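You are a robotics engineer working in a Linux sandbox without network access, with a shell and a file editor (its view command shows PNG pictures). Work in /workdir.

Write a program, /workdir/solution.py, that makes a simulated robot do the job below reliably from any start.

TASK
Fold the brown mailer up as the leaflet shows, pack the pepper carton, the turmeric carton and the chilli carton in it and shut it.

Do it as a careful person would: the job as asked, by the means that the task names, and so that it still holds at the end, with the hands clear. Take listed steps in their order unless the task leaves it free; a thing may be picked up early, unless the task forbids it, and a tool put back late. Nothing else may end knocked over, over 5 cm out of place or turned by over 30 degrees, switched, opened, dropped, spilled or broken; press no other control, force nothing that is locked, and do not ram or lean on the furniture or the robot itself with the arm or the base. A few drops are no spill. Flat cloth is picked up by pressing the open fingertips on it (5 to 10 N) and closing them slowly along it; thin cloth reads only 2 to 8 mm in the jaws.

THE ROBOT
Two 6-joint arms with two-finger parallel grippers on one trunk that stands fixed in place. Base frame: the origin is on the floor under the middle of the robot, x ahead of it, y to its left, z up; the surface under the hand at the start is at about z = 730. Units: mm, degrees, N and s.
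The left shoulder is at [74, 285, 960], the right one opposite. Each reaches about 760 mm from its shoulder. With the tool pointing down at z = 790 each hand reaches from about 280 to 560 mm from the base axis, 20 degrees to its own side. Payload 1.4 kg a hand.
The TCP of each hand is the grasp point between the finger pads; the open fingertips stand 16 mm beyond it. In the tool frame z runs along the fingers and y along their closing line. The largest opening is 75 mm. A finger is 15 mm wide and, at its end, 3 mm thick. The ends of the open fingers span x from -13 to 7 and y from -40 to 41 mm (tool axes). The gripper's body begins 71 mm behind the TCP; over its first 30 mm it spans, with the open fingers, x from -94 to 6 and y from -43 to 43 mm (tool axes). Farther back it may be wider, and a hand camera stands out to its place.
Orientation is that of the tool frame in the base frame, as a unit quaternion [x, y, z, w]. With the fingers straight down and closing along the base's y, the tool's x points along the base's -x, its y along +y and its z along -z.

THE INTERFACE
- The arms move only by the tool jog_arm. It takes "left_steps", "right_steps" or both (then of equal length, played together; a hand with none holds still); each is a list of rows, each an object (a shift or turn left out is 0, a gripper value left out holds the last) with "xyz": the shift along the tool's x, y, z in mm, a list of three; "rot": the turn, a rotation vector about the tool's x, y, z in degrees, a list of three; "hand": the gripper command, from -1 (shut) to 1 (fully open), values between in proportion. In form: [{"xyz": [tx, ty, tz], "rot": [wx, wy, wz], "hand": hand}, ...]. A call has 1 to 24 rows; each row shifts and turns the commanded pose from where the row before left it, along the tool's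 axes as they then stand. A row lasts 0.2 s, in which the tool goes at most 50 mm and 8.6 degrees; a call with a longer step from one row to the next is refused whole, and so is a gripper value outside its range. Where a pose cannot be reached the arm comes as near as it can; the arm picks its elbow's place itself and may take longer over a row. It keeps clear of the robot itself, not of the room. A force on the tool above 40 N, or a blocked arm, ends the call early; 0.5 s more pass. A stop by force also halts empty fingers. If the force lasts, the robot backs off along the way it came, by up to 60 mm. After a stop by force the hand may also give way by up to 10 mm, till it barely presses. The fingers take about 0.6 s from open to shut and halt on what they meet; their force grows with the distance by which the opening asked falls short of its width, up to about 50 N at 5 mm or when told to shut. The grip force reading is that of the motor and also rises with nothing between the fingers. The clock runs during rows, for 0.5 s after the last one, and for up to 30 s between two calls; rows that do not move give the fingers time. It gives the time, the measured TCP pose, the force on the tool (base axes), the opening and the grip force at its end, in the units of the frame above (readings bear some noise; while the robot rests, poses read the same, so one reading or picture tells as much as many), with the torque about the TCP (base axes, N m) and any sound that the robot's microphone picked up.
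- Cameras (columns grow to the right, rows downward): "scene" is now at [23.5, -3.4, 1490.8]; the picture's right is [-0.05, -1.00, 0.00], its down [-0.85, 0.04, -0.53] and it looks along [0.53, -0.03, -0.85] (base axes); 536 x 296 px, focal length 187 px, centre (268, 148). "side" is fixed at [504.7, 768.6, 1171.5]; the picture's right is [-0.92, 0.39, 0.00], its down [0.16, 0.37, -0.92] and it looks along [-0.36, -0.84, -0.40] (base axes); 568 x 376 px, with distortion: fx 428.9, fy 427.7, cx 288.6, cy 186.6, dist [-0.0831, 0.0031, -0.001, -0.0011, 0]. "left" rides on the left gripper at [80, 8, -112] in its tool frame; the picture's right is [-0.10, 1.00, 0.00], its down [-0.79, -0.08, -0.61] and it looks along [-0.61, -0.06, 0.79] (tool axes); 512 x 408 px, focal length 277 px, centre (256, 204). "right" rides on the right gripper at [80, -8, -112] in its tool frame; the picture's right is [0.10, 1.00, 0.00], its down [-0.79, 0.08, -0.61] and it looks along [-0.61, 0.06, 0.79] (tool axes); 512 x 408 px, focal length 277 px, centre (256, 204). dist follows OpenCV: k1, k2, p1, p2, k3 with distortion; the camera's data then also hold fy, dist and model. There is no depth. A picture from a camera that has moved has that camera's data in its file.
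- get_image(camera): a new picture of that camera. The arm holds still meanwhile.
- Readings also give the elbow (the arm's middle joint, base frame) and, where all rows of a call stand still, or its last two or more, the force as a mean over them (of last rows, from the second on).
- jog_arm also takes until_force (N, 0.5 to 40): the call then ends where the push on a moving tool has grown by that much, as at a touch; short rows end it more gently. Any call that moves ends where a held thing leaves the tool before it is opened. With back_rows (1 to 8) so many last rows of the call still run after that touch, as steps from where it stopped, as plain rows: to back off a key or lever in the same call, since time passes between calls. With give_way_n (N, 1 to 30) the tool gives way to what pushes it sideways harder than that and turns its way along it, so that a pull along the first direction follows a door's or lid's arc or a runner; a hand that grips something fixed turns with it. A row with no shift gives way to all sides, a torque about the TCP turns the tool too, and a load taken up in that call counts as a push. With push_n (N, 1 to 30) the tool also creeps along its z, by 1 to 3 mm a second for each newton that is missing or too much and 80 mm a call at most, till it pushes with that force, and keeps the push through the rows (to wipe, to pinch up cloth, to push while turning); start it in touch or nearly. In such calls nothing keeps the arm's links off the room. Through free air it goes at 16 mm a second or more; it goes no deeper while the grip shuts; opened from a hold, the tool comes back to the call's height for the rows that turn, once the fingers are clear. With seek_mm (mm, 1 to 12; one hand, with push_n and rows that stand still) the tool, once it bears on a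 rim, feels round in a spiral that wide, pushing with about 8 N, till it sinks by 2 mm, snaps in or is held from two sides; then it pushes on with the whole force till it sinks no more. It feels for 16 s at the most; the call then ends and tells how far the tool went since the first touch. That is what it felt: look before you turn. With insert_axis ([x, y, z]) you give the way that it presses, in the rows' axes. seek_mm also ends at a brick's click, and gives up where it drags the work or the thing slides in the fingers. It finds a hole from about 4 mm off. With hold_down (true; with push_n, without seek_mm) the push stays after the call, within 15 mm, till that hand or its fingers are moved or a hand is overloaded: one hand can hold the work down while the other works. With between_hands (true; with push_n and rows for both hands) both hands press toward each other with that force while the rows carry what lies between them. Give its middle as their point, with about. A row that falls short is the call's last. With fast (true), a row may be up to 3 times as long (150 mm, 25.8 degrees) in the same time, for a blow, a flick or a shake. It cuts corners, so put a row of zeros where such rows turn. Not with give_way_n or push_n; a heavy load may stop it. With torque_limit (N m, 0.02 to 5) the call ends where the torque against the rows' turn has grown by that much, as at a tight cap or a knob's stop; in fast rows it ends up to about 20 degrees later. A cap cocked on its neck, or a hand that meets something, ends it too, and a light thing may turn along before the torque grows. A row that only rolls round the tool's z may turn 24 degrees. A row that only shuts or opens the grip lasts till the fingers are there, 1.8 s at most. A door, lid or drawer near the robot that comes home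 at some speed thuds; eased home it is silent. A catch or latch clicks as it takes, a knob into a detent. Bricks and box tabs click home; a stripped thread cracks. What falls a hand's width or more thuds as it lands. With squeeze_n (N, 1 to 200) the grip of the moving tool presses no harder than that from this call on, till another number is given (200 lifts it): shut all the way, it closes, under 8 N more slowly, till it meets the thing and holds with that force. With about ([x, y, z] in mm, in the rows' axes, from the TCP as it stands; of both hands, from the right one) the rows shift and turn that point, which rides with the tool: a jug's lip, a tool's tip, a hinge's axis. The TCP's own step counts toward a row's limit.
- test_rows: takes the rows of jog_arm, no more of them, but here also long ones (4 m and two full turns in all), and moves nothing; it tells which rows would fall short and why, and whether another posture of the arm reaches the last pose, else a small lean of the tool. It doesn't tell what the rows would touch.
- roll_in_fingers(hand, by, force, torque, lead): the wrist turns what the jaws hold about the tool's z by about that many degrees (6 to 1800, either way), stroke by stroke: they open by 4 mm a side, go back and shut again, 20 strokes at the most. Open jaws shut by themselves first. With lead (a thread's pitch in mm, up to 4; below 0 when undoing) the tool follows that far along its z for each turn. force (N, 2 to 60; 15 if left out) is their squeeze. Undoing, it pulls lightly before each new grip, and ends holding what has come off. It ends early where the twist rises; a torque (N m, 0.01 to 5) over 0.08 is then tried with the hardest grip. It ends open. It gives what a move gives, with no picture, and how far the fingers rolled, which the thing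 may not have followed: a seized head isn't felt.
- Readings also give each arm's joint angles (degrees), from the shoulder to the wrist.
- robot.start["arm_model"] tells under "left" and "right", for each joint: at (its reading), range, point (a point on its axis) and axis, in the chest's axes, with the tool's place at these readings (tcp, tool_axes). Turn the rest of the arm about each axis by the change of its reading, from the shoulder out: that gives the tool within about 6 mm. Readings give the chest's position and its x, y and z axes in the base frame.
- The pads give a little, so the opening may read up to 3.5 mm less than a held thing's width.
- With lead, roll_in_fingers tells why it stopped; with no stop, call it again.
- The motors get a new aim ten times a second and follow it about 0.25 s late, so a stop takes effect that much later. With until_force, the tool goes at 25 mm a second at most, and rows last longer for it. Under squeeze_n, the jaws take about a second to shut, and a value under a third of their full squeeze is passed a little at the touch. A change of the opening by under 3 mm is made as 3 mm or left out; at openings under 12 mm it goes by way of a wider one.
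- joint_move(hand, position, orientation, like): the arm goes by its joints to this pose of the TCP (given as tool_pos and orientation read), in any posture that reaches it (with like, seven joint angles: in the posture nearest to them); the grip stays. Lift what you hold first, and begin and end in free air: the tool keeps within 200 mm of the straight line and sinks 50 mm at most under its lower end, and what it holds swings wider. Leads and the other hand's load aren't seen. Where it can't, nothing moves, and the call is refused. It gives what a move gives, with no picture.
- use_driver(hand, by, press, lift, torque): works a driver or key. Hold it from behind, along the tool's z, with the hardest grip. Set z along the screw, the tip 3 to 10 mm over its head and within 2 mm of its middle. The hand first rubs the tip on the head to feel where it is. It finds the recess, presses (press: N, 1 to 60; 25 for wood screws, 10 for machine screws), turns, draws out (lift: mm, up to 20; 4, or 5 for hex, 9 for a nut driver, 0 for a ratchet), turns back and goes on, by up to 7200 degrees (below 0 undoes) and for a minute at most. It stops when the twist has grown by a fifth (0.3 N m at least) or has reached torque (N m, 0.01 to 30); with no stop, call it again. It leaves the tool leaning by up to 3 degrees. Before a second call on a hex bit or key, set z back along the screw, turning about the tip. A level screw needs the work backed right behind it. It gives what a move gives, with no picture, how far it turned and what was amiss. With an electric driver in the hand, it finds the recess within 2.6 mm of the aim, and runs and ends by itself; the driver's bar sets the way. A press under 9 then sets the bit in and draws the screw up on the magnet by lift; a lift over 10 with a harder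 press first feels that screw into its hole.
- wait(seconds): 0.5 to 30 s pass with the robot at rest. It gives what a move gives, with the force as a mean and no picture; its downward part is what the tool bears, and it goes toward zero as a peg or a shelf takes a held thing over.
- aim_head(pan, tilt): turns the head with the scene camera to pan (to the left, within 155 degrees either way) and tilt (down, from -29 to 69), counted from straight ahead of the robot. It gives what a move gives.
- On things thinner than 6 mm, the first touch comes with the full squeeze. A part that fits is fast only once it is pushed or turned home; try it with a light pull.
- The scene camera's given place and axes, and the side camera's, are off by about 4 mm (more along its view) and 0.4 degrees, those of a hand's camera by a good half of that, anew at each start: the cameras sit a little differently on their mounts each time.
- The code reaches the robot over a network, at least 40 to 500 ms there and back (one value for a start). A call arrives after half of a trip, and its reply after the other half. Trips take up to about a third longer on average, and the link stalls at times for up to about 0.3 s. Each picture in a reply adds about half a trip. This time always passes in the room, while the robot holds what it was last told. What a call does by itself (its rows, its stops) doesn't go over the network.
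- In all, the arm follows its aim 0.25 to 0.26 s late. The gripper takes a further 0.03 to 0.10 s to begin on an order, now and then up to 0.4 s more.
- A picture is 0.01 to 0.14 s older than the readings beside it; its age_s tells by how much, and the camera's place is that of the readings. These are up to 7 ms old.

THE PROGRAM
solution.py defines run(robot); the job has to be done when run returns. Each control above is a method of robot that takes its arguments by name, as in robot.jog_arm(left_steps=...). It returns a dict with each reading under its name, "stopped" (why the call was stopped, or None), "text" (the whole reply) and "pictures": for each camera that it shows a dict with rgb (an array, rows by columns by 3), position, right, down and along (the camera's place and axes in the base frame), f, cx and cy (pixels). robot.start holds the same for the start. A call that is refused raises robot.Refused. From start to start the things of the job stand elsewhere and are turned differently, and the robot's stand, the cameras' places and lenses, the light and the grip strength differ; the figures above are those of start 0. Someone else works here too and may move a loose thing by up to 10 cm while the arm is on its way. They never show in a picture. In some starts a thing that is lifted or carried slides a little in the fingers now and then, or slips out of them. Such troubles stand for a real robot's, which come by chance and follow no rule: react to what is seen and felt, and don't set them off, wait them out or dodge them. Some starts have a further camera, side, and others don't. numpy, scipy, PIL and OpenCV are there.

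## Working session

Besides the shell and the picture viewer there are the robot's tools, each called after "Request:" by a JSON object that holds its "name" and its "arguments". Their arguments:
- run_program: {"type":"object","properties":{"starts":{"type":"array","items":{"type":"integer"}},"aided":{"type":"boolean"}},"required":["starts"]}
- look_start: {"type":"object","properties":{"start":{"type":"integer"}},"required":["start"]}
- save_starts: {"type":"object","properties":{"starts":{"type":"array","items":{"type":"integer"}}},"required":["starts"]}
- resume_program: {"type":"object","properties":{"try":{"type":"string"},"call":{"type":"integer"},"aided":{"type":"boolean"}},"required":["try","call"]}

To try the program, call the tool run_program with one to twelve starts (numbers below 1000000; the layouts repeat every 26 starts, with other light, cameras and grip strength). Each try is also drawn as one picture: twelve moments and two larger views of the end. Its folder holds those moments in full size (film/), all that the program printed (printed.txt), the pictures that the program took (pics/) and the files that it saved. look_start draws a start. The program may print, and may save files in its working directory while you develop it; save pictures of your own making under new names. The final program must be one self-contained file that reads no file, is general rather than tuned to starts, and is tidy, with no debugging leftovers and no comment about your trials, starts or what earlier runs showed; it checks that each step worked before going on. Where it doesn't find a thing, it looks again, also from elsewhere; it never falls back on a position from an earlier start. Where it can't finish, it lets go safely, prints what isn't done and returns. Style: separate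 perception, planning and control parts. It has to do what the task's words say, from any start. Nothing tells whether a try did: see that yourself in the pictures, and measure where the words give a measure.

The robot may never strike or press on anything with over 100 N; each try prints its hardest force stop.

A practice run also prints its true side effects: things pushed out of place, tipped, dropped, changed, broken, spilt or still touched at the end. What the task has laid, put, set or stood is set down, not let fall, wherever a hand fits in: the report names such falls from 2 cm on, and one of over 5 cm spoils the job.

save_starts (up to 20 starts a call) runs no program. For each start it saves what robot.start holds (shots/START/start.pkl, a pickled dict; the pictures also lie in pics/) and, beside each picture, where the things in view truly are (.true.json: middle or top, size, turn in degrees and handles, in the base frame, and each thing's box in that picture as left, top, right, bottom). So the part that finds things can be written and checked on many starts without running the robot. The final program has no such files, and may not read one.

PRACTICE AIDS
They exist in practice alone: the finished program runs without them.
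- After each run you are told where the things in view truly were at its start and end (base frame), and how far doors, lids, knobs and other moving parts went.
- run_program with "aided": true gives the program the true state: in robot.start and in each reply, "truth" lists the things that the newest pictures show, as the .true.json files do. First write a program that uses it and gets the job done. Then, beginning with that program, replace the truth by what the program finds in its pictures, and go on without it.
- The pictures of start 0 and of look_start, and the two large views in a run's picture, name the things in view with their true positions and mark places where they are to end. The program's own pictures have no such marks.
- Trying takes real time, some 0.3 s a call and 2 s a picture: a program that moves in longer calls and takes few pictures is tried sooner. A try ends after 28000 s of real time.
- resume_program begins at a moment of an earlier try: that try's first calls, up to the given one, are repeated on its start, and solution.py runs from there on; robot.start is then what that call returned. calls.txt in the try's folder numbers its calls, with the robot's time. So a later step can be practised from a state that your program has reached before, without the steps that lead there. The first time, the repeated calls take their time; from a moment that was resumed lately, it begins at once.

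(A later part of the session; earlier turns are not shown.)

```bash
cd /workdir; ls; wc -l src/*.py; cat src/x_dev.py; cat tools/mk.sh
```

```text
old
pics
runs
shots
solution.py
src
start0
tools
v
   219 src/arms.py
    58 src/blank.py
   103 src/cartons.py
   575 src/job.py
   151 src/kin.py
     9 src/main.py
   123 src/pic.py
    89 src/route.py
    71 src/solid.py
   190 src/stage.py
   186 src/strokes.py
   368 src/track.py
   104 src/world.py
   181 src/x_dev.py
  2427 total


import pickle, zlib, time, traceback, sys
np.set_printoptions(suppress=True, precision=1, linewidth=160)
TRUE_NAMES = {'front wall': 'front', 'back wall': 'back', 'lid': 'lid', 'tuck flap': 'tuck'}
for _s in ('left', 'right'):
    for _a, _b in (('front ear', 'fear'), ('back ear', 'bear'), ('lid wing', 'wing'), ('outer wall', 'outer'), ('wall top', 'top'), ('inner wall', 'inner')):
        TRUE_NAMES[f'{_s} {_a}'] = _b + _s[0].upper()


class Stop(Exception):
    pass


class Spy:
    """Wraps the robot: logs calls and keeps the newest truth."""
    def __init__(self, robot):
        self.robot, self.start, self.Refused = robot, robot.start, robot.Refused
        self.things, self.log, self.last, self.before, self.fresh = {}, [], robot.start, 0, set()
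        self.see(robot.start)

    def see(self, r):
        for t in r.get('truth') or []:
            self.things[t['name']] = t

    def __getattr__(self, name):
        def call(**k):
            r = getattr(self.robot, name)(**k)
            self.see(r)
            if 'time' in r: self.last = r
            keep = {a: b for a, b in r.items() if a not in ('text', 'pictures')}
            if name == 'get_image':
                self.fresh |= {t['name'] for t in r.get('truth') or []}
                shot = r['pictures'][k['camera']]
                if shot: keep['shot'] = {a: b for a, b in shot.items() if a != 'rgb'}
            self.log.append(dict(call=name, args=k, reply=keep))
            return r
        return call

    def calls(self):
        return self.before + len(self.log)

    def angles(self):
        return {TRUE_NAMES[n[13:]]: t['now'] for n, t in self.things.items() if 'now' in t and n[13:] in TRUE_NAMES}

    def pose(self, name, z):
        t = self.things[name]
        return level(t['centre'][0], t['centre'][1], t['yaw'], z)


def state_of(job):
    tr = job.eyes.tracker
    return dict(arms={s: (a.command, a.aim.__dict__, a.sent_opening, a.errors, a.reading, a.width) for s, a in job.arms.items()},
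                world=pickle.loads(pickle.dumps(job.world.__dict__)), cov=tr.cov.copy(), fits=dict(tr.fits),
                own={k: v for k, v in job.__dict__.items() if isinstance(v, (int, float, str, bool, set, type(None))) and not k.startswith('x_')})


def restore(job, state):
    job.world.__dict__.update(state['world'])
    job.__dict__.update(state['own'])
    job.eyes.tracker.cov, job.eyes.tracker.fits = state['cov'], state['fits']
    for s, (command, aim, opening, errors, reading, width) in state['arms'].items():
        a = job.arms[s]
        a.set_errors(errors)
        a.command, a.aim, a.sent_opening, a.reading, a.width = command, Aim(**aim), opening, reading, width


class DevJob(Job):
    def __init__(self, robot):
        self.spy = Spy(robot)
        self.x_mock = type(robot).__name__ == 'Mock'
        super().__init__(self.spy)
        self.shown, self.looks, self.trace, self.x_depth = {}, [], open('trace.txt', 'w'), 0
        if self.x_mock:
            return robot.attach(self)
        eyes, tracker = self.eyes, self.eyes.tracker
        picture, update, find, play = eyes.picture, tracker.update, eyes.find_cartons, self.driver.play

        def picture2(side=None, *a):
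            p = picture(side, *a)
            p.call, p.readings = len(self.spy.log) - 1, {s: (a.reading, a.width) for s, a in self.arms.items()}
            return p

        def update2(pictures, far=False, or_else=None):
            state, unsure = state_of(self), [n for n, d in tracker.doubts(tracker.cov).items() if d > 3]
            t0 = time.process_time()
            ok = update(pictures, far, or_else)
            fresh = {TRUE_NAMES.get(n[13:]) for n in self.spy.fresh}
            self.looks.append(dict(state=state, pictures=[(p.call, p.arm and p.arm.side, p.readings) for p in pictures], things=dict(self.spy.things), fresh=fresh, ok=ok))
            s = f'look{len(self.looks) - 1} {"".join(p.arm.name[0] if p.arm else "s" for p in pictures)} {tracker.share:.2f}{" FAR" * far}{"" if ok else " REJECTED"} {time.process_time() - t0:.1f}s'
            if ok and 'brown mailer' in self.spy.things:
                D, A, doubts = inv(self.spy.pose('brown mailer', 741)) @ self.world.mailer, self.spy.angles(), tracker.doubts(tracker.cov)
                s += f' dM{np.r_[D[:2, 3], heading(D)]}'
                s += ''.join(f' {n}{"" if n in fresh else "?"}={A[n]:.0f}:{self.world.angles[n] - A[n]:+.0f}' + (f'~{doubts[n]:.0f}' if doubts[n] > 3 else '')
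                             for n in A if n in unsure or (n in fresh and abs(self.world.angles[n] - A[n]) > 4))
                self.spy.fresh = set()
            self.say(s, False)
            return ok

        def find2(pictures, *a, **k):
            found = find(pictures, *a, **k)
            s = 'cartons'
            for n, d in found.items():
                s += f' {n} ~{d:.0f}'
                if n + ' carton' in self.spy.things:
                    T = self.spy.pose(n + ' carton', 748)
                    D, B = inv(T) @ self.world.cartons[n], inv(self.spy.pose('brown mailer', 741)) @ T
                    s += f' at{T[:2, 3]} d{np.r_[(self.world.cartons[n] - T)[:2, 3], wrap(2 * heading(D)) / 2]}'
                    if np.abs(B[:2, 3]).max() < 80: s += f' BOX{np.r_[B[:2, 3], wrap(2 * heading(B)) / 2, self.spy.things[n + " carton"]["centre"][2]]}'
            self.say(s, False)
            return found

        def play2(*a):
            try:
                play(*a)
            finally:
                st = [f for f in traceback.extract_stack() if f.name not in ('play2', 'move', 'ensure', '<lambda>', 'stroke')]
                self.say('/'.join(f.name for f in st[-2:]))

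        eyes.picture, tracker.update, eyes.find_cartons, self.driver.play = picture2, update2, find2, play2

    def say(self, tag, moved=True):
        s = f"#{self.spy.calls()} {self.spy.last['time']:.0f}s {tag}"
        if moved and 'brown mailer' in self.spy.things:
            ang = {n: a for n, a in self.spy.angles().items() if abs(a - self.shown.get(n, 0)) > 1.6}
            self.shown.update(ang)
            t, M = self.spy.things['brown mailer'], self.world.mailer
            s += f" M{t['centre'][0]:.0f},{t['centre'][1]:.0f},{t['yaw']:.0f}" + (f" tilt{t['tilt']}" if t['tilt'] else '') + ''.join(f' {n}={a:.0f}' for n, a in ang.items())
            for side, arm in self.arms.items():
                if M is not None and (arm.name + '_steps') in self.spy.log[-1]['args'] and 'reach' not in tag:
                    f = np.array([side, 1, 1])
                    s += f" |{arm.name[0]} {(apply(inv(M), arm.where()) * f).round(0)} e{(M[:3, :3].T @ (arm.where() - arm.aim.point) * f).round(0) if 0 else ''} F{(M[:3, :3].T @ arm.force * f).round(0)} w{arm.width:.0f}".replace('. ', ' ').replace('.]', ']').replace(' e ', ' ')
            if self.spy.last.get('heard'): s += f" HEARD {self.spy.last['heard']}"
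        print(s, file=self.trace, flush=True)

    def ensure(self, what, done, action, tries=3):
        def action2():
            n = self.spy.calls()
            if self.x_mock:
                print('==', what)
            else:
                self.say(f'== {what}', False)
                if self.x_depth == 1:
                    print(f"#{n} {self.spy.last['time']:.0f}s {what}")
                    pickle.dump(dict(state_of(self), things=self.spy.things, calls=n, model=self.spy.start['arm_model'], key=self.spy.last['left_tool_pos']), open(f'cp_{n:03d}.pkl', 'wb'))
            if STOP and STOP in what:
                raise Stop()
            try:
                action()
            except Trouble as t:
                self.say(f'TROUBLE {t}', False)
                raise
        self.x_depth += 1
        try:
            super().ensure(what, done, action2, tries)
        finally:
            self.x_depth -= 1

    def save(self):
        pickle.dump({'log': self.spy.log, 'start': {k: v for k, v in self.spy.start.items() if k != 'pictures'}, 'looks': self.looks, 'before': self.spy.before}, open('log.pkl', 'wb'))


def run(robot):
    states = pickle.loads(zlib.decompress(bytes.fromhex(RESUME))) if RESUME else []
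    state = min(states, key=lambda s: np.abs(np.subtract(s['key'], robot.start['left_tool_pos'])).sum()) if states else None
    if state:
        robot.start.setdefault('arm_model', state['model'])
        robot.start['truth'] = list(state['things'].values())
    job = DevJob(robot)
    if state:
        restore(job, state)
        job.spy.before = state['calls']
    try:
        (EXPERIMENT or Job.work)(job)
        print('ALL DONE', job.spy.last['time'])
    except Stop:
        print('stopped', job.spy.last['time'])
    except Exception:
        print("CRASH", " < ".join(f"{f.name}:{f.lineno}" for f in traceback.extract_tb(sys.exc_info()[2])[::-1][:6]), repr(sys.exc_info()[1]))
    if not job.x_mock:
        job.save()
#!/bin/bash
# mk.sh: final program.  mk.sh dev [STOP] [run:call ...]: with the practice wrapper
cd /workdir
parts="src/kin.py src/blank.py src/solid.py src/arms.py src/world.py src/pic.py src/track.py src/cartons.py src/route.py src/stage.py src/strokes.py src/job.py"
if [ "$1" = dev ]; then
python3 - "${@:2}" > /tmp/x_head.py <<'Q'
import sys,glob,pickle,zlib
stop=sys.argv[1] if len(sys.argv)>1 and sys.argv[1]!='-' else ''
S=[]
for a in sys.argv[2:]:
    r,c=a.split(':'); S.append(pickle.load(open(glob.glob(f'/workdir/runs/{r}/cp_{int(c):03d}.pkl')[0],'rb')))
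print(f'\nEXPERIMENT=None\nSTOP={stop!r}\nRESUME={zlib.compress(pickle.dumps(S)).hex() if S else ""!r}')
Q
cat $parts /tmp/x_head.py src/x_dev.py $EXP > solution.py
else cat $parts src/main.py > solution.py; fi
python3 -c "import ast;ast.parse(open('/workdir/solution.py').read())"; date
```

```bash
cd /workdir; cat src/job.py
```

```text
class Worker:
    """The moves and looks that all steps are made of."""
    FLAT_VIEWS = [((62, 40, 0), (8, -12), -60, 310), ((95, 40, 0), (5, -14), 0, 270), ((62, 40, 0), (20, 10), -90, 240),
                  ((62, 40, 0), (45, -5), -90, 260), ((62, 40, 0), (12, -33), -96, 250), ((62, 40, 0), (35, 0), -140, 260),
                  ((62, 40, 0), (32, 0), 0, 250)]
    BOX_VIEWS = [((40, 15, 45), (14, -20), -55, 300), ((30, 15, 45), (42, -8), -20, 290), ((35, 15, 45), (16, -36), -96, 290),
                 ((45, 15, 45), (45, -8), -90, 290)]
    HIGH_VIEW = ((60, 10, 0), (10, -14), -55, 420)

    def __init__(self, robot):
        self.robot, self.world, self.driver = robot, World(), Driver(robot)
        self.arms, self.move = self.driver.arms, self.driver.move
        self.eyes, self.strokes = Eyes(robot, self.arms, self.world), Strokes(self.world)
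        self.router, self.stager = Router(self.arms, self.world), Stager(self.arms, self.world)
        self.holder = self.carried = None

    def reach(self, goals):
        goals = {side: self.arms[side].nearest(goal) for side, goal in goals.items()}
        try:
            moves = self.router.plan(goals)
        except NoWay:
            if len(goals) < 2:
                raise
            self.reach({RIGHT: self.stager.at_rest(RIGHT)})
            moves = self.router.plan(goals)
        for paths in moves:
            self.driver.play(paths)
            for side in paths:
                self.arms[side].aim = goals[side]

    def stroke(self, side, keys, speed=60.0, rest=0):
        if min(self.stager.gap({side: key.aim, -side: self.arms[-side].aim}) for key in keys) < 3:
            raise NoWay('the other hand is in the way')
        self.eyes.tracker.loosen(**{crease: 9.0 for key in keys for crease in key.angles})
        self.move({side: [key.aim for key in keys]}, speed, rest)
        for key in keys:
            self.world.angles.update(key.angles)

    def press(self, side, aim, others=None):
        """One hand presses the card down, while the other may go to its place."""
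        self.reach({side: aim.backed(20), **(others or {})})
        self.move({side: [aim.backed(3), aim]}, 45)

    def shift(self, side, shifts, through=()):
        """Moves a hand by the first of these shifts that it reaches."""
        arm = self.arms[side]
        aims = [(through[-1] if through else arm.aim).moved(shift) for shift in shifts]
        self.move({side: [*through, next((aim for aim in aims if arm.margin(aim) > 1), aims[-1])]}, 110)

    def withdraw(self, side, way, through=()):
        """Draws a hand back along its fingers, or more upwards where it has to."""
        along = (through[-1] if through else self.arms[side].aim).R[:, 2]
        self.shift(side, [part * way * unit(lift * Z - along) for part in (1, 0.6, 0.3) for lift in (0, 1, 9)], through)

    def let_go(self, side, opening=30.0):
        arm = self.arms[side]
        if self.holder == side:
            self.holder = None
            self.eyes.tracker.loosen(front=6)
        self.withdraw(side, 50, [arm.aim.backed(0), arm.aim.backed(0).opened(max(opening, arm.aim.opening))])

    def go_to_view(self, view, sides, frame=None):
        """Brings these hands to a viewpoint, and tells which of them got there."""
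        frame = level(*self.world.mailer[:2, 3], -90, BOARD_Z) if frame is None else frame
        frame[0, 3] = max(frame[0, 3], 300)
        goals = {side: self.stager.viewpoint(side, frame, *view) for side in sides}
        for some in [sides] + [[side] for side in sides if len(sides) > 1]:
            if self.stager.gap({side: goals[side] if side in some else arm.aim for side, arm in self.arms.items()}) > 20:
                with suppress(NoWay):
                    self.reach({side: goals[side] for side in some})
                    return some
        return []

    def free_hands(self):
        return [side for side in self.arms if side != self.holder]

    def views(self):
        return self.BOX_VIEWS if self.world.angles['back'] > 30 else self.FLAT_VIEWS[:4]

    def look(self, shift=6.0, turn=3.0, views=None, or_else=None):
        """Looks at the mailer with the free hands, from more viewpoints where the first ones do not bear the model out."""
        tracker, pictures = self.eyes.tracker, []
        tracker.loosen(shift, turn, **dict.fromkeys(CREASES, 1.5))
        for view in views or self.views():
            pictures = (pictures + [self.eyes.picture(side) for side in self.go_to_view(view, self.free_hands())])[-2:]
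            if len(pictures) > 1:
                if tracker.update(pictures, False, or_else):
                    return pictures
                tracker.loosen(6, 3)
                if tracker.update(pictures, True, or_else):
                    return pictures
        raise Trouble('the mailer is not where it was')

    def calibrate(self, views):
        """Looks at the resting mailer from several postures, to learn where the hands truly are."""
        pictures = []
        for view in views:
            taken = [self.eyes.picture(side) for side in self.go_to_view(view, self.free_hands())]
            pictures += [picture for picture in taken if self.eyes.tracker.update([picture])]
        if len({picture.arm.side for picture in pictures}) < 2:
            raise Trouble('the hands do not see the mailer')
        return pictures

    def survey(self):
        """Finds the mailer from the head, with the hands out of the way."""
        self.reach({side: self.stager.aside(side) for side in self.arms})
        for pan, tilt in ((0, 58), (-20, 50), (20, 66)):
            self.robot.aim_head(pan=pan, tilt=tilt)
            scene = self.eyes.picture()
            if (self.eyes.find_blank if self.world.angles['back'] < 30 else self.eyes.find_mailer)(scene):
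                return scene
        raise Trouble('the mailer is not found')

    def recover(self):
        """Frees the hands and finds the mailer again, from high above it or from the head."""
        for ask_head in (False, True, True):
            try:
                self.clear_hands()
                if ask_head:
                    self.survey()
                self.look(12, 6, [self.HIGH_VIEW])
                return self.look(3, 2)
            except Trouble as trouble:
                print(f'While looking again: {trouble}.')
        raise Failure('finding the mailer again')

    def clear_hands(self):
        """Sets down what is carried, lets go and lifts both hands over all that may stand on the board."""
        if self.carried:
            (side, aim), self.carried = self.carried, None
            if self.arms[side].width > 34:
                self.reach({side: aim.moved(72 * Z)})
                self.move({side: aim.backed(0)}, 60)
        for side in sorted(self.arms, key=lambda side: side == self.holder):
            arm = self.arms[side]
            arm.carry()
            if self.stager.room(side, arm.aim, self.world.obstacles()) < 25 or arm.where(TIP)[2] < BOARD_Z + 70:
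                with suppress(Trouble):
                    self.let_go(side, 45 if side == self.holder or arm.width > 0.6 else 0)
        self.holder = None
        for side, arm in self.arms.items():
            if (rise := BOARD_Z + 200 - arm.where(TIP)[2]) > 10:
                with suppress(Trouble):
                    self.shift(side, [part * rise * (Z - side * out * Y) for part in (1, 0.7, 0.4) for out in (0.3, 0)])

    def give_up(self):
        try:
            self.clear_hands()
        except (Trouble, self.robot.Refused) as trouble:
            print(f'The hands are not clear: {trouble}.')

    def ensure(self, what, done, action, tries=3):
        """Acts until the pictures show that a step is done."""
        for _ in range(tries):
            if done():
                return
            try:
                action()
            except Trouble as trouble:
                print(f'While {what}: {trouble}.')
                self.recover()
        if not done():
            raise Failure(what)


class Job(Worker):
    """The steps of the leaflet, in their order."""
    LEANING_SLOPE, LID_SLOPE, TUCK_SLOPE = 73.0, 94.0, 118.0
    SPRUNG_LID = dict(lid=46.0, tuck=58.0)
    row_closed = False

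    def work(self):
        angles = self.world.angles
        self.get_ready()
        self.ensure('folding the front wall up', lambda: angles['front'] > 55, self.fold_front)
        self.ensure('lifting the lid', lambda: angles['back'] > 35, self.lift_lid)
        self.ensure('folding the back wall up', lambda: angles['back'] > 78, self.fold_back)
        for side in (LEFT, RIGHT):
            self.fold_ears(side)
        for side in (RIGHT, LEFT):
            self.ensure('rolling the side walls in', lambda: self.world.locked(side), lambda: self.roll_side(side), 4)
        for name in CartonFinder.COLOURS:
            self.ensure(f'packing the {name} carton', lambda: name in self.world.packed, lambda: self.pack(name), 5)
        self.ensure('pushing the cartons together', lambda: self.row_closed, self.close_row)
        self.ensure('shutting the lid', self.is_shut, self.shut_lid)

    def get_ready(self):
        self.ensure('looking for the blank', lambda: self.eyes.tracker.knows_arms(), self.first_look)

    def first_look(self):
        pictures = [self.survey()]
        pictures += [picture for side in self.arms if self.eyes.tracker.update([picture := self.eyes.picture(side)])]
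        self.eyes.find_cartons(pictures + self.calibrate(self.FLAT_VIEWS[:2]))

    def lay_blank(self, goal):
        def placed():
            D = inv(goal) @ self.world.mailer
            return abs(D[0, 3] - D[1, 3]) < 7 and np.hypot(*D[:2, 3]) < 15 and abs(heading(D)) < 4

        self.ensure('clearing the board', lambda: not self.stager.in_the_way(goal), lambda: self.clear_way(goal), 8)
        self.ensure('laying the blank straight', placed, lambda: self.drag(goal), 8)

    def clear_way(self, goal):
        name = self.stager.in_the_way(goal)[0]
        side = self.stager.nearer_hand(name)
        self.pull_carton(side, name, self.stager.free_spot(side, name, self.stager.taken_ground(goal)))

    def drag(self, goal):
        end, ways = self.stager.drag(goal)
        self.reach({side: way[0].moved(21 * Z) for side, way in ways.items()})
        pressing = {side: [replace(aim, force=-11 * Z) for aim in way] for side, way in ways.items()}
        self.move({side: [way[0].moved(2 * Z)] + pressing[side] for side, way in ways.items()}, 45, rest=1)
        for _ in range(4):
            lags = {side: (way[-1].point - self.arms[side].where()) * [1, 1, 0] for side, way in ways.items()}
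            if max(map(np.linalg.norm, lags.values())) < 3:
                break
            self.move({side: replace(arm.aim, point=arm.aim.point + 0.9 * lags[side]) for side, arm in self.arms.items()}, 45, rest=1)
        self.move({side: [pressing[side][-1], way[-1].moved(25 * Z)] for side, way in ways.items()}, 100)
        self.world.mailer = end
        self.look(8, 4)

    def fold_front(self):
        self.lay_blank(self.stager.work_place(at_edge=True))
        if not self.eyes.tracker.knows_arms(closely=True):
            self.calibrate(self.FLAT_VIEWS[1:])
        under, over, away = self.strokes.front_wall()
        self.press(LEFT, self.strokes.press(LEFT, -10, 24, (30, 15), -44), {RIGHT: under[0].aim})
        self.stroke(RIGHT, under[1:], 40)
        self.stroke(RIGHT, over, rest=1)
        self.stroke(RIGHT, away, 100)
        self.withdraw(LEFT, 40)
        self.look()

    def pinch_wall(self, side, u, lean):
        """Takes the front wall between the fingers, follows its edge up and draws the mailer to its work place."""
        grip, front = self.strokes.wall_grip(side, u, lean), np.radians(self.world.angles['front'])
        slack, drop = 52 * np.cos(front), 52 * (1 - np.sin(front))
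        around = grip.moved(-slack / 2 * self.world.mailer[:3, 1] - drop * Z).opened(34 + abs(slack))
        self.reach({side: around.backed(48 + drop), -side: self.stager.at_rest(-side)})
        self.holder = side
        self.move({side: [around, grip]}, rest=2)
        if self.arms[side].width < 0.6:
            raise Trouble('the front wall is not between the fingers')
        place = self.stager.work_place()
        self.move({side: self.strokes.wall_grip(side, u, lean, place)}, 40)
        self.world.mailer = place
        self.eyes.tracker.settle(front=90.0)

    def release_wall(self):
        """Lets the front wall go; it leans out until a side wall holds its ear."""
        if self.holder:
            self.let_go(self.holder, 40)
            self.world.angles['front'] = 86.0 if any(map(self.world.locked, self.arms)) else 68.0

    def hold_wall(self, side):
        """Pinches the front wall, sets the mailer on its work place and holds it down there."""
        if self.holds_wall(side):
            return
        self.release_wall()
        self.pinch_wall(side, 49 if self.world.locked(side) else 56, 36)
        self.move({side: replace(self.arms[side].aim, force=-8 * Z)}, 40)
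        if self.world.angles['outer' + SUFFIX[-side]] < 25:
            self.eyes.tracker.loosen(**{ear + SUFFIX[-side]: 7 for ear in ('fear', 'bear') if self.world.angles[ear + SUFFIX[-side]] > 30})
        self.look(8, 4)
        if not self.holds_wall(side):
            raise Trouble('the front wall has slid in the fingers')

    def holds_wall(self, side):
        u, v, _ = apply(inv(self.world.mailer), self.arms[side].where())
        return self.holder == side and self.arms[side].width > 0.6 and abs(v + 46) < 9 and 30 < side * u < 78

    def square_up(self):
        """Brings the mailer back to its work place if it has strayed."""
        off = inv(self.stager.work_place()) @ self.world.mailer
        if np.hypot(*off[:2, 3]) > 55 or abs(heading(off)) > 6:
            self.hold_wall(LEFT)
            self.release_wall()
            self.look()

    def lift_lid(self):
        """Tips the blank to get a finger under the lid, and gives the back wall its first fold."""
        self.pinch_wall(LEFT, 40, 15)
        self.look(8, 4)
        strokes, grip = self.strokes, self.arms[LEFT].aim
        beside = [strokes.under_lid(*point).aim for point in ((142, 150, 22), (138, 150, 7), (100, 150, 6))]
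        self.reach({RIGHT: beside[0]})
        self.move({LEFT: [strokes.tipped(grip, LEFT, 10)] * 2, RIGHT: beside[1:]})
        self.move({LEFT: [grip, grip.opened(30), grip.opened(30).moved(44 * Z)]})
        self.holder = None
        self.press(LEFT, strokes.press(LEFT, 66, -8, (40, -6), -140))
        self.world.angles.update(front=74, back=5, lid=1, wingR=10)
        self.eyes.tracker.loosen(5, 2, back=2, lid=2, wingR=2.9)
        self.eyes.tracker.update([self.eyes.picture(RIGHT)])
        self.stroke(RIGHT, strokes.lid_lift(), 80)
        self.withdraw(LEFT, 50)
        self.look(8, 4)

    def fold_back(self):
        self.square_up()
        rise, over, away = self.strokes.back_wall()
        self.press(LEFT, self.strokes.flap_press(LEFT), {RIGHT: rise[0].aim})
        self.stroke(RIGHT, rise[1:], 80)
        self.stroke(RIGHT, over, 40)
        self.driver.wait(5)
        self.stroke(RIGHT, away, 100)
        self.withdraw(LEFT, 50)
        self.world.angles.update(front=64, bearL=-15, bearR=-15)
        self.eyes.tracker.loosen(front=9, bearL=9, bearR=9)
        self.look(10, 5)

    def open_ears(self, side):
        return [wall for wall in ('back', 'front') if self.world.angles[wall[0] + 'ear' + SUFFIX[side]] < 72]

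    def fold_ears(self, side):
        self.ensure('folding the ears in', lambda: not self.open_ears(side), lambda: self.fold_ear(side), 6)

    def fold_ear(self, side):
        self.hold_wall(-side)
        for wall in self.open_ears(side)[:1]:
            keys, away = self.strokes.ear(side, wall)
            self.reach({side: keys[0].aim.backed(35)})
            self.stroke(side, keys, 70, rest=2)
            self.stroke(side, away, 100)
            self.eyes.tracker.loosen(**{'wing' + SUFFIX[side]: 6})
            self.look(4, 2.5)
            if wall in self.open_ears(side):
                self.release_wall()

    def stand_back(self, side):
        """Takes the lid, pushes the back wall upright with it and leans it back out of the way."""
        self.hold_wall(-side)
        self.take_lid(side)
        self.world.angles.update(back=90, lid=-5)
        upright, push = self.strokes.lid_grip(side, self.LEANING_SLOPE), 0 if self.world.locked(-side) else 6
        self.move({side: [upright, replace(upright, force=self.world.mailer[:3, :3] @ [0, -push, -3])]}, 40)
        self.driver.wait(3)
        self.move({side: [upright, upright.opened(40), upright.opened(40).backed(90)]}, 70)
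        self.world.angles['wing' + SUFFIX[side]] = 6
        self.eyes.tracker.loosen(back=6 * bool(push), lid=9, wingR=6, wingL=6)
        self.look(3, 2)

    def roll_side(self, side):
        strokes, angles = self.strokes, self.world.angles
        self.hold_wall(-side)
        if angles['outer' + SUFFIX[side]] < 25:
            self.fold_ears(side)
        self.ensure('standing the back wall up', lambda: self.world.free_to_roll(side), lambda: self.stand_back(side))
        self.hold_wall(-side)
        held, (under, roll, shut) = self.arms[-side].aim, strokes.side_wall(side)
        if angles['outer' + SUFFIX[side]] > 25:
            over = strokes.over_wall(side)
            self.reach({side: over[0].aim})
            self.stroke(side, over[1:] + roll[-1:])
        else:
            self.reach({side: under[0]})
            tipping = [strokes.tipped(held, -side, 8)] * 2 + [held.backed(0), held]
            self.move({side: under[1:] + [roll[0].aim, roll[1].aim], -side: tipping}, 50)
            self.stroke(side, roll[2:], 70)
        self.stroke(side, shut, 40, rest=1)
        self.release_wall()
        self.shift(-side, [side * way * Y + 10 * Z for way in (110, 80, 55)])
        clicked = self.latch_wall(side)
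        self.eyes.tracker.loosen(wingR=9, wingL=9, back=9)
        self.look(10, 5)
        if clicked and self.world.locked(side):
            folds = dict(outer=89.5, top=87, inner=93, fear=89.5, bear=89.5)
            self.eyes.tracker.settle(**{name + SUFFIX[side]: angle for name, angle in folds.items()})
            self.eyes.tracker.settle(**{wall: 89.5 for wall in ('front', 'back') if angles[wall] > 78})

    def latch_wall(self, side):
        """Shutting the tilted fingers lifts a side wall's tab over the base; tilting them on pushes it into its slot, with a click."""
        clamp, self.holder = self.strokes.wall_clamp, side
        self.driver.sounds()
        for first in (10, 14, 8, 18):
            self.move({side: [clamp(side, first, 30), clamp(side, first)]}, rest=2)
            for tilt in range(first + 8, 27, 4) if self.arms[side].width < 6 + 0.65 * first else ():
                if 'click' not in self.driver.heard:
                    self.move({side: clamp(side, tilt, force=(2, 0, -8))}, rest=1)
            self.move({side: self.arms[side].aim.backed(0).opened(30)}, 80)
            if clicked := 'click' in self.driver.sounds():
                break
        self.move({side: clamp(side, 0, 27).moved(side * 8 * self.world.mailer[:3, 0])}, 80)
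        self.let_go(side)
        return clicked

    def see_carton(self, side, name):
        """Looks for a carton with one hand from where it is, then from above its last place, then from the head."""
        if self.eyes.find_cartons([self.eyes.picture(side)], [name]).get(name, 99) < 3:
            return
        if name in self.world.cartons:
            place = self.world.cartons[name][:2, 3]
            for lean in (-15, -40, 15):
                if self.go_to_view(((0, 0, 10), (0, lean), -90, 290), [side], self.stager.facing(side, place)):
                    if self.eyes.find_cartons([self.eyes.picture(side)], [name]).get(name, 99) < 6:
                        return
        self.world.note_carton(name)
        self.eyes.find_cartons([self.survey()] + [self.eyes.picture(side) for side in self.arms], [name])
        if name not in self.world.cartons:
            raise Trouble(f'the {name} carton is not found')

    def still_there(self, side, name):
        expected = self.world.cartons[name][:3, 3].copy()
        self.see_carton(side, name)
        return np.linalg.norm(self.world.cartons[name][:3, 3] - expected) < 25

    def pull_carton(self, side, name, goal):
        """Draws a carton over the board towards a goal."""
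        first, *_ = self.stager.carton_pull(side, name, goal)
        self.reach({side: self.stager.hovering(first), -side: self.stager.at_rest(-side)})
        if not self.still_there(side, name):
            return
        first, last, end = self.stager.carton_pull(side, name, goal)
        self.reach({side: first.moved(25 * Z)})
        self.move({side: first}, 50, rest=1)
        self.move({side: [first.towards(last, 0.2)]}, 40)
        self.move({side: last}, 70, rest=1)
        off = last.moved(6 * unit(first.point - last.point))
        self.move({side: [off.moved(8 * Z), off.moved(25 * Z), self.stager.hovering(off)]}, 100)
        self.world.cartons[name][:2, 3] = end
        self.see_carton(side, name)

    def take_carton(self, name):
        """Grips a carton across its width, after drawing it to where that can be done. Gives the hand and its lean."""
        if name not in self.world.cartons:
            self.see_carton(RIGHT, name)
        for _ in range(7):
            side = self.stager.nearer_hand(name)
            self.reach({-side: self.stager.at_rest(-side)})
            if not (grip := self.stager.carton_grip(side, name)):
                self.pull_carton(side, name, self.stager.free_spot(side, name))
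                continue
            self.reach({side: grip[1].moved(45 * Z)})
            if self.still_there(side, name) and (grip := self.stager.carton_grip(side, name)):
                lean, aim = grip
                self.reach({side: aim.moved(25 * Z)})
                touching = replace(aim, force=-2.5 * Z)
                self.move({side: [touching, touching.opened(30)]}, rest=2)
                if abs(self.arms[side].width - 38.5) > 3:
                    raise Trouble(f'the {name} carton is not between the fingers')
                return side, lean
        raise Trouble(f'the {name} carton cannot be taken')

    def pack(self, name):
        self.square_up()
        side, lean = self.take_carton(name)
        arm, tracker = self.arms[side], self.eyes.tracker
        self.world.note_carton(name)
        self.holder, self.carried = side, (side, arm.aim)
        self.move({side: arm.aim.moved(72 * Z)}, 100)
        arm.carry(self.stager.held_carton(lean))
        self.reach({side: self.stager.carton_place(side, lean)[0].moved(-35 * self.world.mailer[:3, 1])})
        tracker.loosen(3, 1.5)
        if not tracker.update([self.eyes.picture(side)]):
            self.look()
        home = self.lower_carton(side, lean)
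        self.move({side: home}, 40, rest=1)
        self.holder = self.carried = None
        arm.carry()
        aside = self.world.mailer[:3, 0] / 3
        self.move({side: [home.moved(max(width - 40, 0) * aside).opened(width) for width in (34, 34, 37, 37, 40, 40, 43)]}, rest=2)
        self.withdraw(side, 70)
        self.see_packed(name)

    def lower_carton(self, side, lean):
        """Lowers the carried carton to the mailer's floor, a little to one side if it lands on something."""
        for nudge in (0, 3.5, -3.5):
            over, down, home = self.stager.carton_place(side, lean, nudge)
            self.reach({side: over})
            self.move({side: [down.towards(over, 0.25), down]}, 50, rest=1)
            if self.arms[side].where()[2] < down.point[2] + 4.5:
                return home
            self.move({side: over}, 80)
        raise Trouble('the carton does not go down')

    def see_packed(self, name):
        """Looks into the mailer, from more viewpoints if the first do not show a carton."""
        for first in range(len(self.BOX_VIEWS)):
            pictures = self.look(4, 2, self.BOX_VIEWS[first:] + self.BOX_VIEWS[:first])
            if name in self.eyes.find_cartons(pictures, doubt=10):
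                return

    def close_row(self):
        """Pushes the cartons together from both side walls, to make room for the lid's wings."""
        ways = {side: self.strokes.row_push(side) for side in self.arms}
        self.reach({side: way[0] for side, way in ways.items()})
        self.move({side: way[1:4] for side, way in ways.items()}, 60, rest=1)
        self.move({side: way[4] for side, way in ways.items()}, 30, rest=1)
        self.move({side: way[5:] for side, way in ways.items()}, 100)
        self.eyes.find_cartons(self.look(4, 2), doubt=10)
        self.row_closed = len(self.world.packed) == len(CartonFinder.COLOURS)

    def is_shut(self):
        return self.world.lid_slope() > 172

    def take_lid(self, side, others=None):
        strokes, slope = self.strokes, self.world.lid_slope()
        grip = replace(strokes.lid_grip(side, slope, 60), R=strokes.lid_grip(side, max(slope, 72)).R)
        self.reach({side: grip.backed(90), **(others or {})})
        self.move({side: [grip, strokes.lid_grip(side, max(slope, 76), 12), strokes.lid_grip(side, max(slope, 78))]}, 70, rest=2)
        if self.arms[side].width < 0.6:
            raise Trouble('the lid is not between the fingers')

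    def tilt_lid(self, slope):
        self.world.mailer = self.stager.work_place()
        self.stroke(self.holder, [Key(self.strokes.lid_grip(self.holder, slope), {'lid': slope - self.world.angles['back']})], 50)

    def release_lid(self, side, slope):
        self.move({side: self.strokes.lid_release(side, slope)}, 70)
        wing = 'wing' + SUFFIX[side]
        self.world.angles[wing] = min(self.world.angles[wing], 98)

    def fold_wing(self, side):
        self.look()
        slope = self.world.lid_slope()
        keys = self.strokes.wing(side, slope)
        self.reach({side: keys[0].aim.backed(30)})
        self.stroke(side, keys[:4], 70)
        self.stroke(side, keys[4:], 50, rest=2)
        if self.arms[side].width > 9:
            raise Trouble('the wing does not fold flat')
        return slope

    def shut_lid(self):
        self.fold_wings()
        opening = self.fold_tuck()
        strokes = self.strokes
        self.stroke(LEFT, [strokes.tuck(LEFT, slope, 118, opening, lean) for slope, lean in ((132, 12), (144, 22), (157, 30))], 40)
        self.stroke(LEFT, [strokes.lid_top(LEFT, *key) for key in ((159, 36, 10, 2), (165, 50, 0, 2), (180, 50, -5, 6))], 40, rest=2)
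        self.withdraw(LEFT, 115)
        self.world.angles['lid'] = 90
        self.eyes.tracker.loosen(lid=9, tuck=9)
        self.look(8, 4, or_else=self.SPRUNG_LID)

    def fold_wings(self):
        """The left hand steadies the lid while the right one folds its wing; that one then holds the lid by it."""
        if self.world.lid_slope() > 112 or self.world.angles['wingL'] > 45:
            keys = self.strokes.lid_prop(LEFT, self.TUCK_SLOPE + 2)
            self.reach({LEFT: keys[0].aim.backed(60), RIGHT: self.stager.at_rest(RIGHT)})
            self.holder = LEFT
            self.stroke(LEFT, keys)
            self.fold_wing(RIGHT)
            self.withdraw(LEFT, 80)
        else:
            self.square_up()
            self.take_lid(LEFT, {RIGHT: self.stager.at_rest(RIGHT)})
            self.holder = LEFT
            self.tilt_lid(self.LID_SLOPE)
            self.release_lid(LEFT, self.fold_wing(RIGHT))
        self.holder = RIGHT
        for _ in range(3):
            if self.world.angles['wingL'] < 84:
                self.tilt_lid(self.LID_SLOPE)
                self.release_lid(LEFT, self.fold_wing(LEFT))
            self.tilt_lid(self.TUCK_SLOPE)
            self.look(8, 4)
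            if self.world.angles['wingL'] >= 84:
                return
        raise Trouble('the left wing does not stay in')

    def fold_tuck(self):
        """Folds the tuck over and pinches it against the lid till the wings stop it. Gives the fingers' opening."""
        tuck, slope = partial(self.strokes.tuck, LEFT, self.world.lid_slope()), self.world.lid_slope()
        self.reach({LEFT: tuck(-35, 44).aim})
        self.stroke(LEFT, [tuck(angle, 44, push=push) for angle, push in ((0, 0), (35, 2), (65, 3), (95, 4.5), (118, 5))])
        for opening in (34, 30, 26, 22, 18):
            self.stroke(LEFT, [tuck(118, opening, push=4)], rest=2)
            if self.arms[LEFT].squeeze > 1.8:
                break
        self.stroke(LEFT, [tuck(118, opening)])
        self.release_lid(RIGHT, slope)
        self.holder = None
        self.reach({RIGHT: self.stager.at_rest(RIGHT)})
        return opening
```

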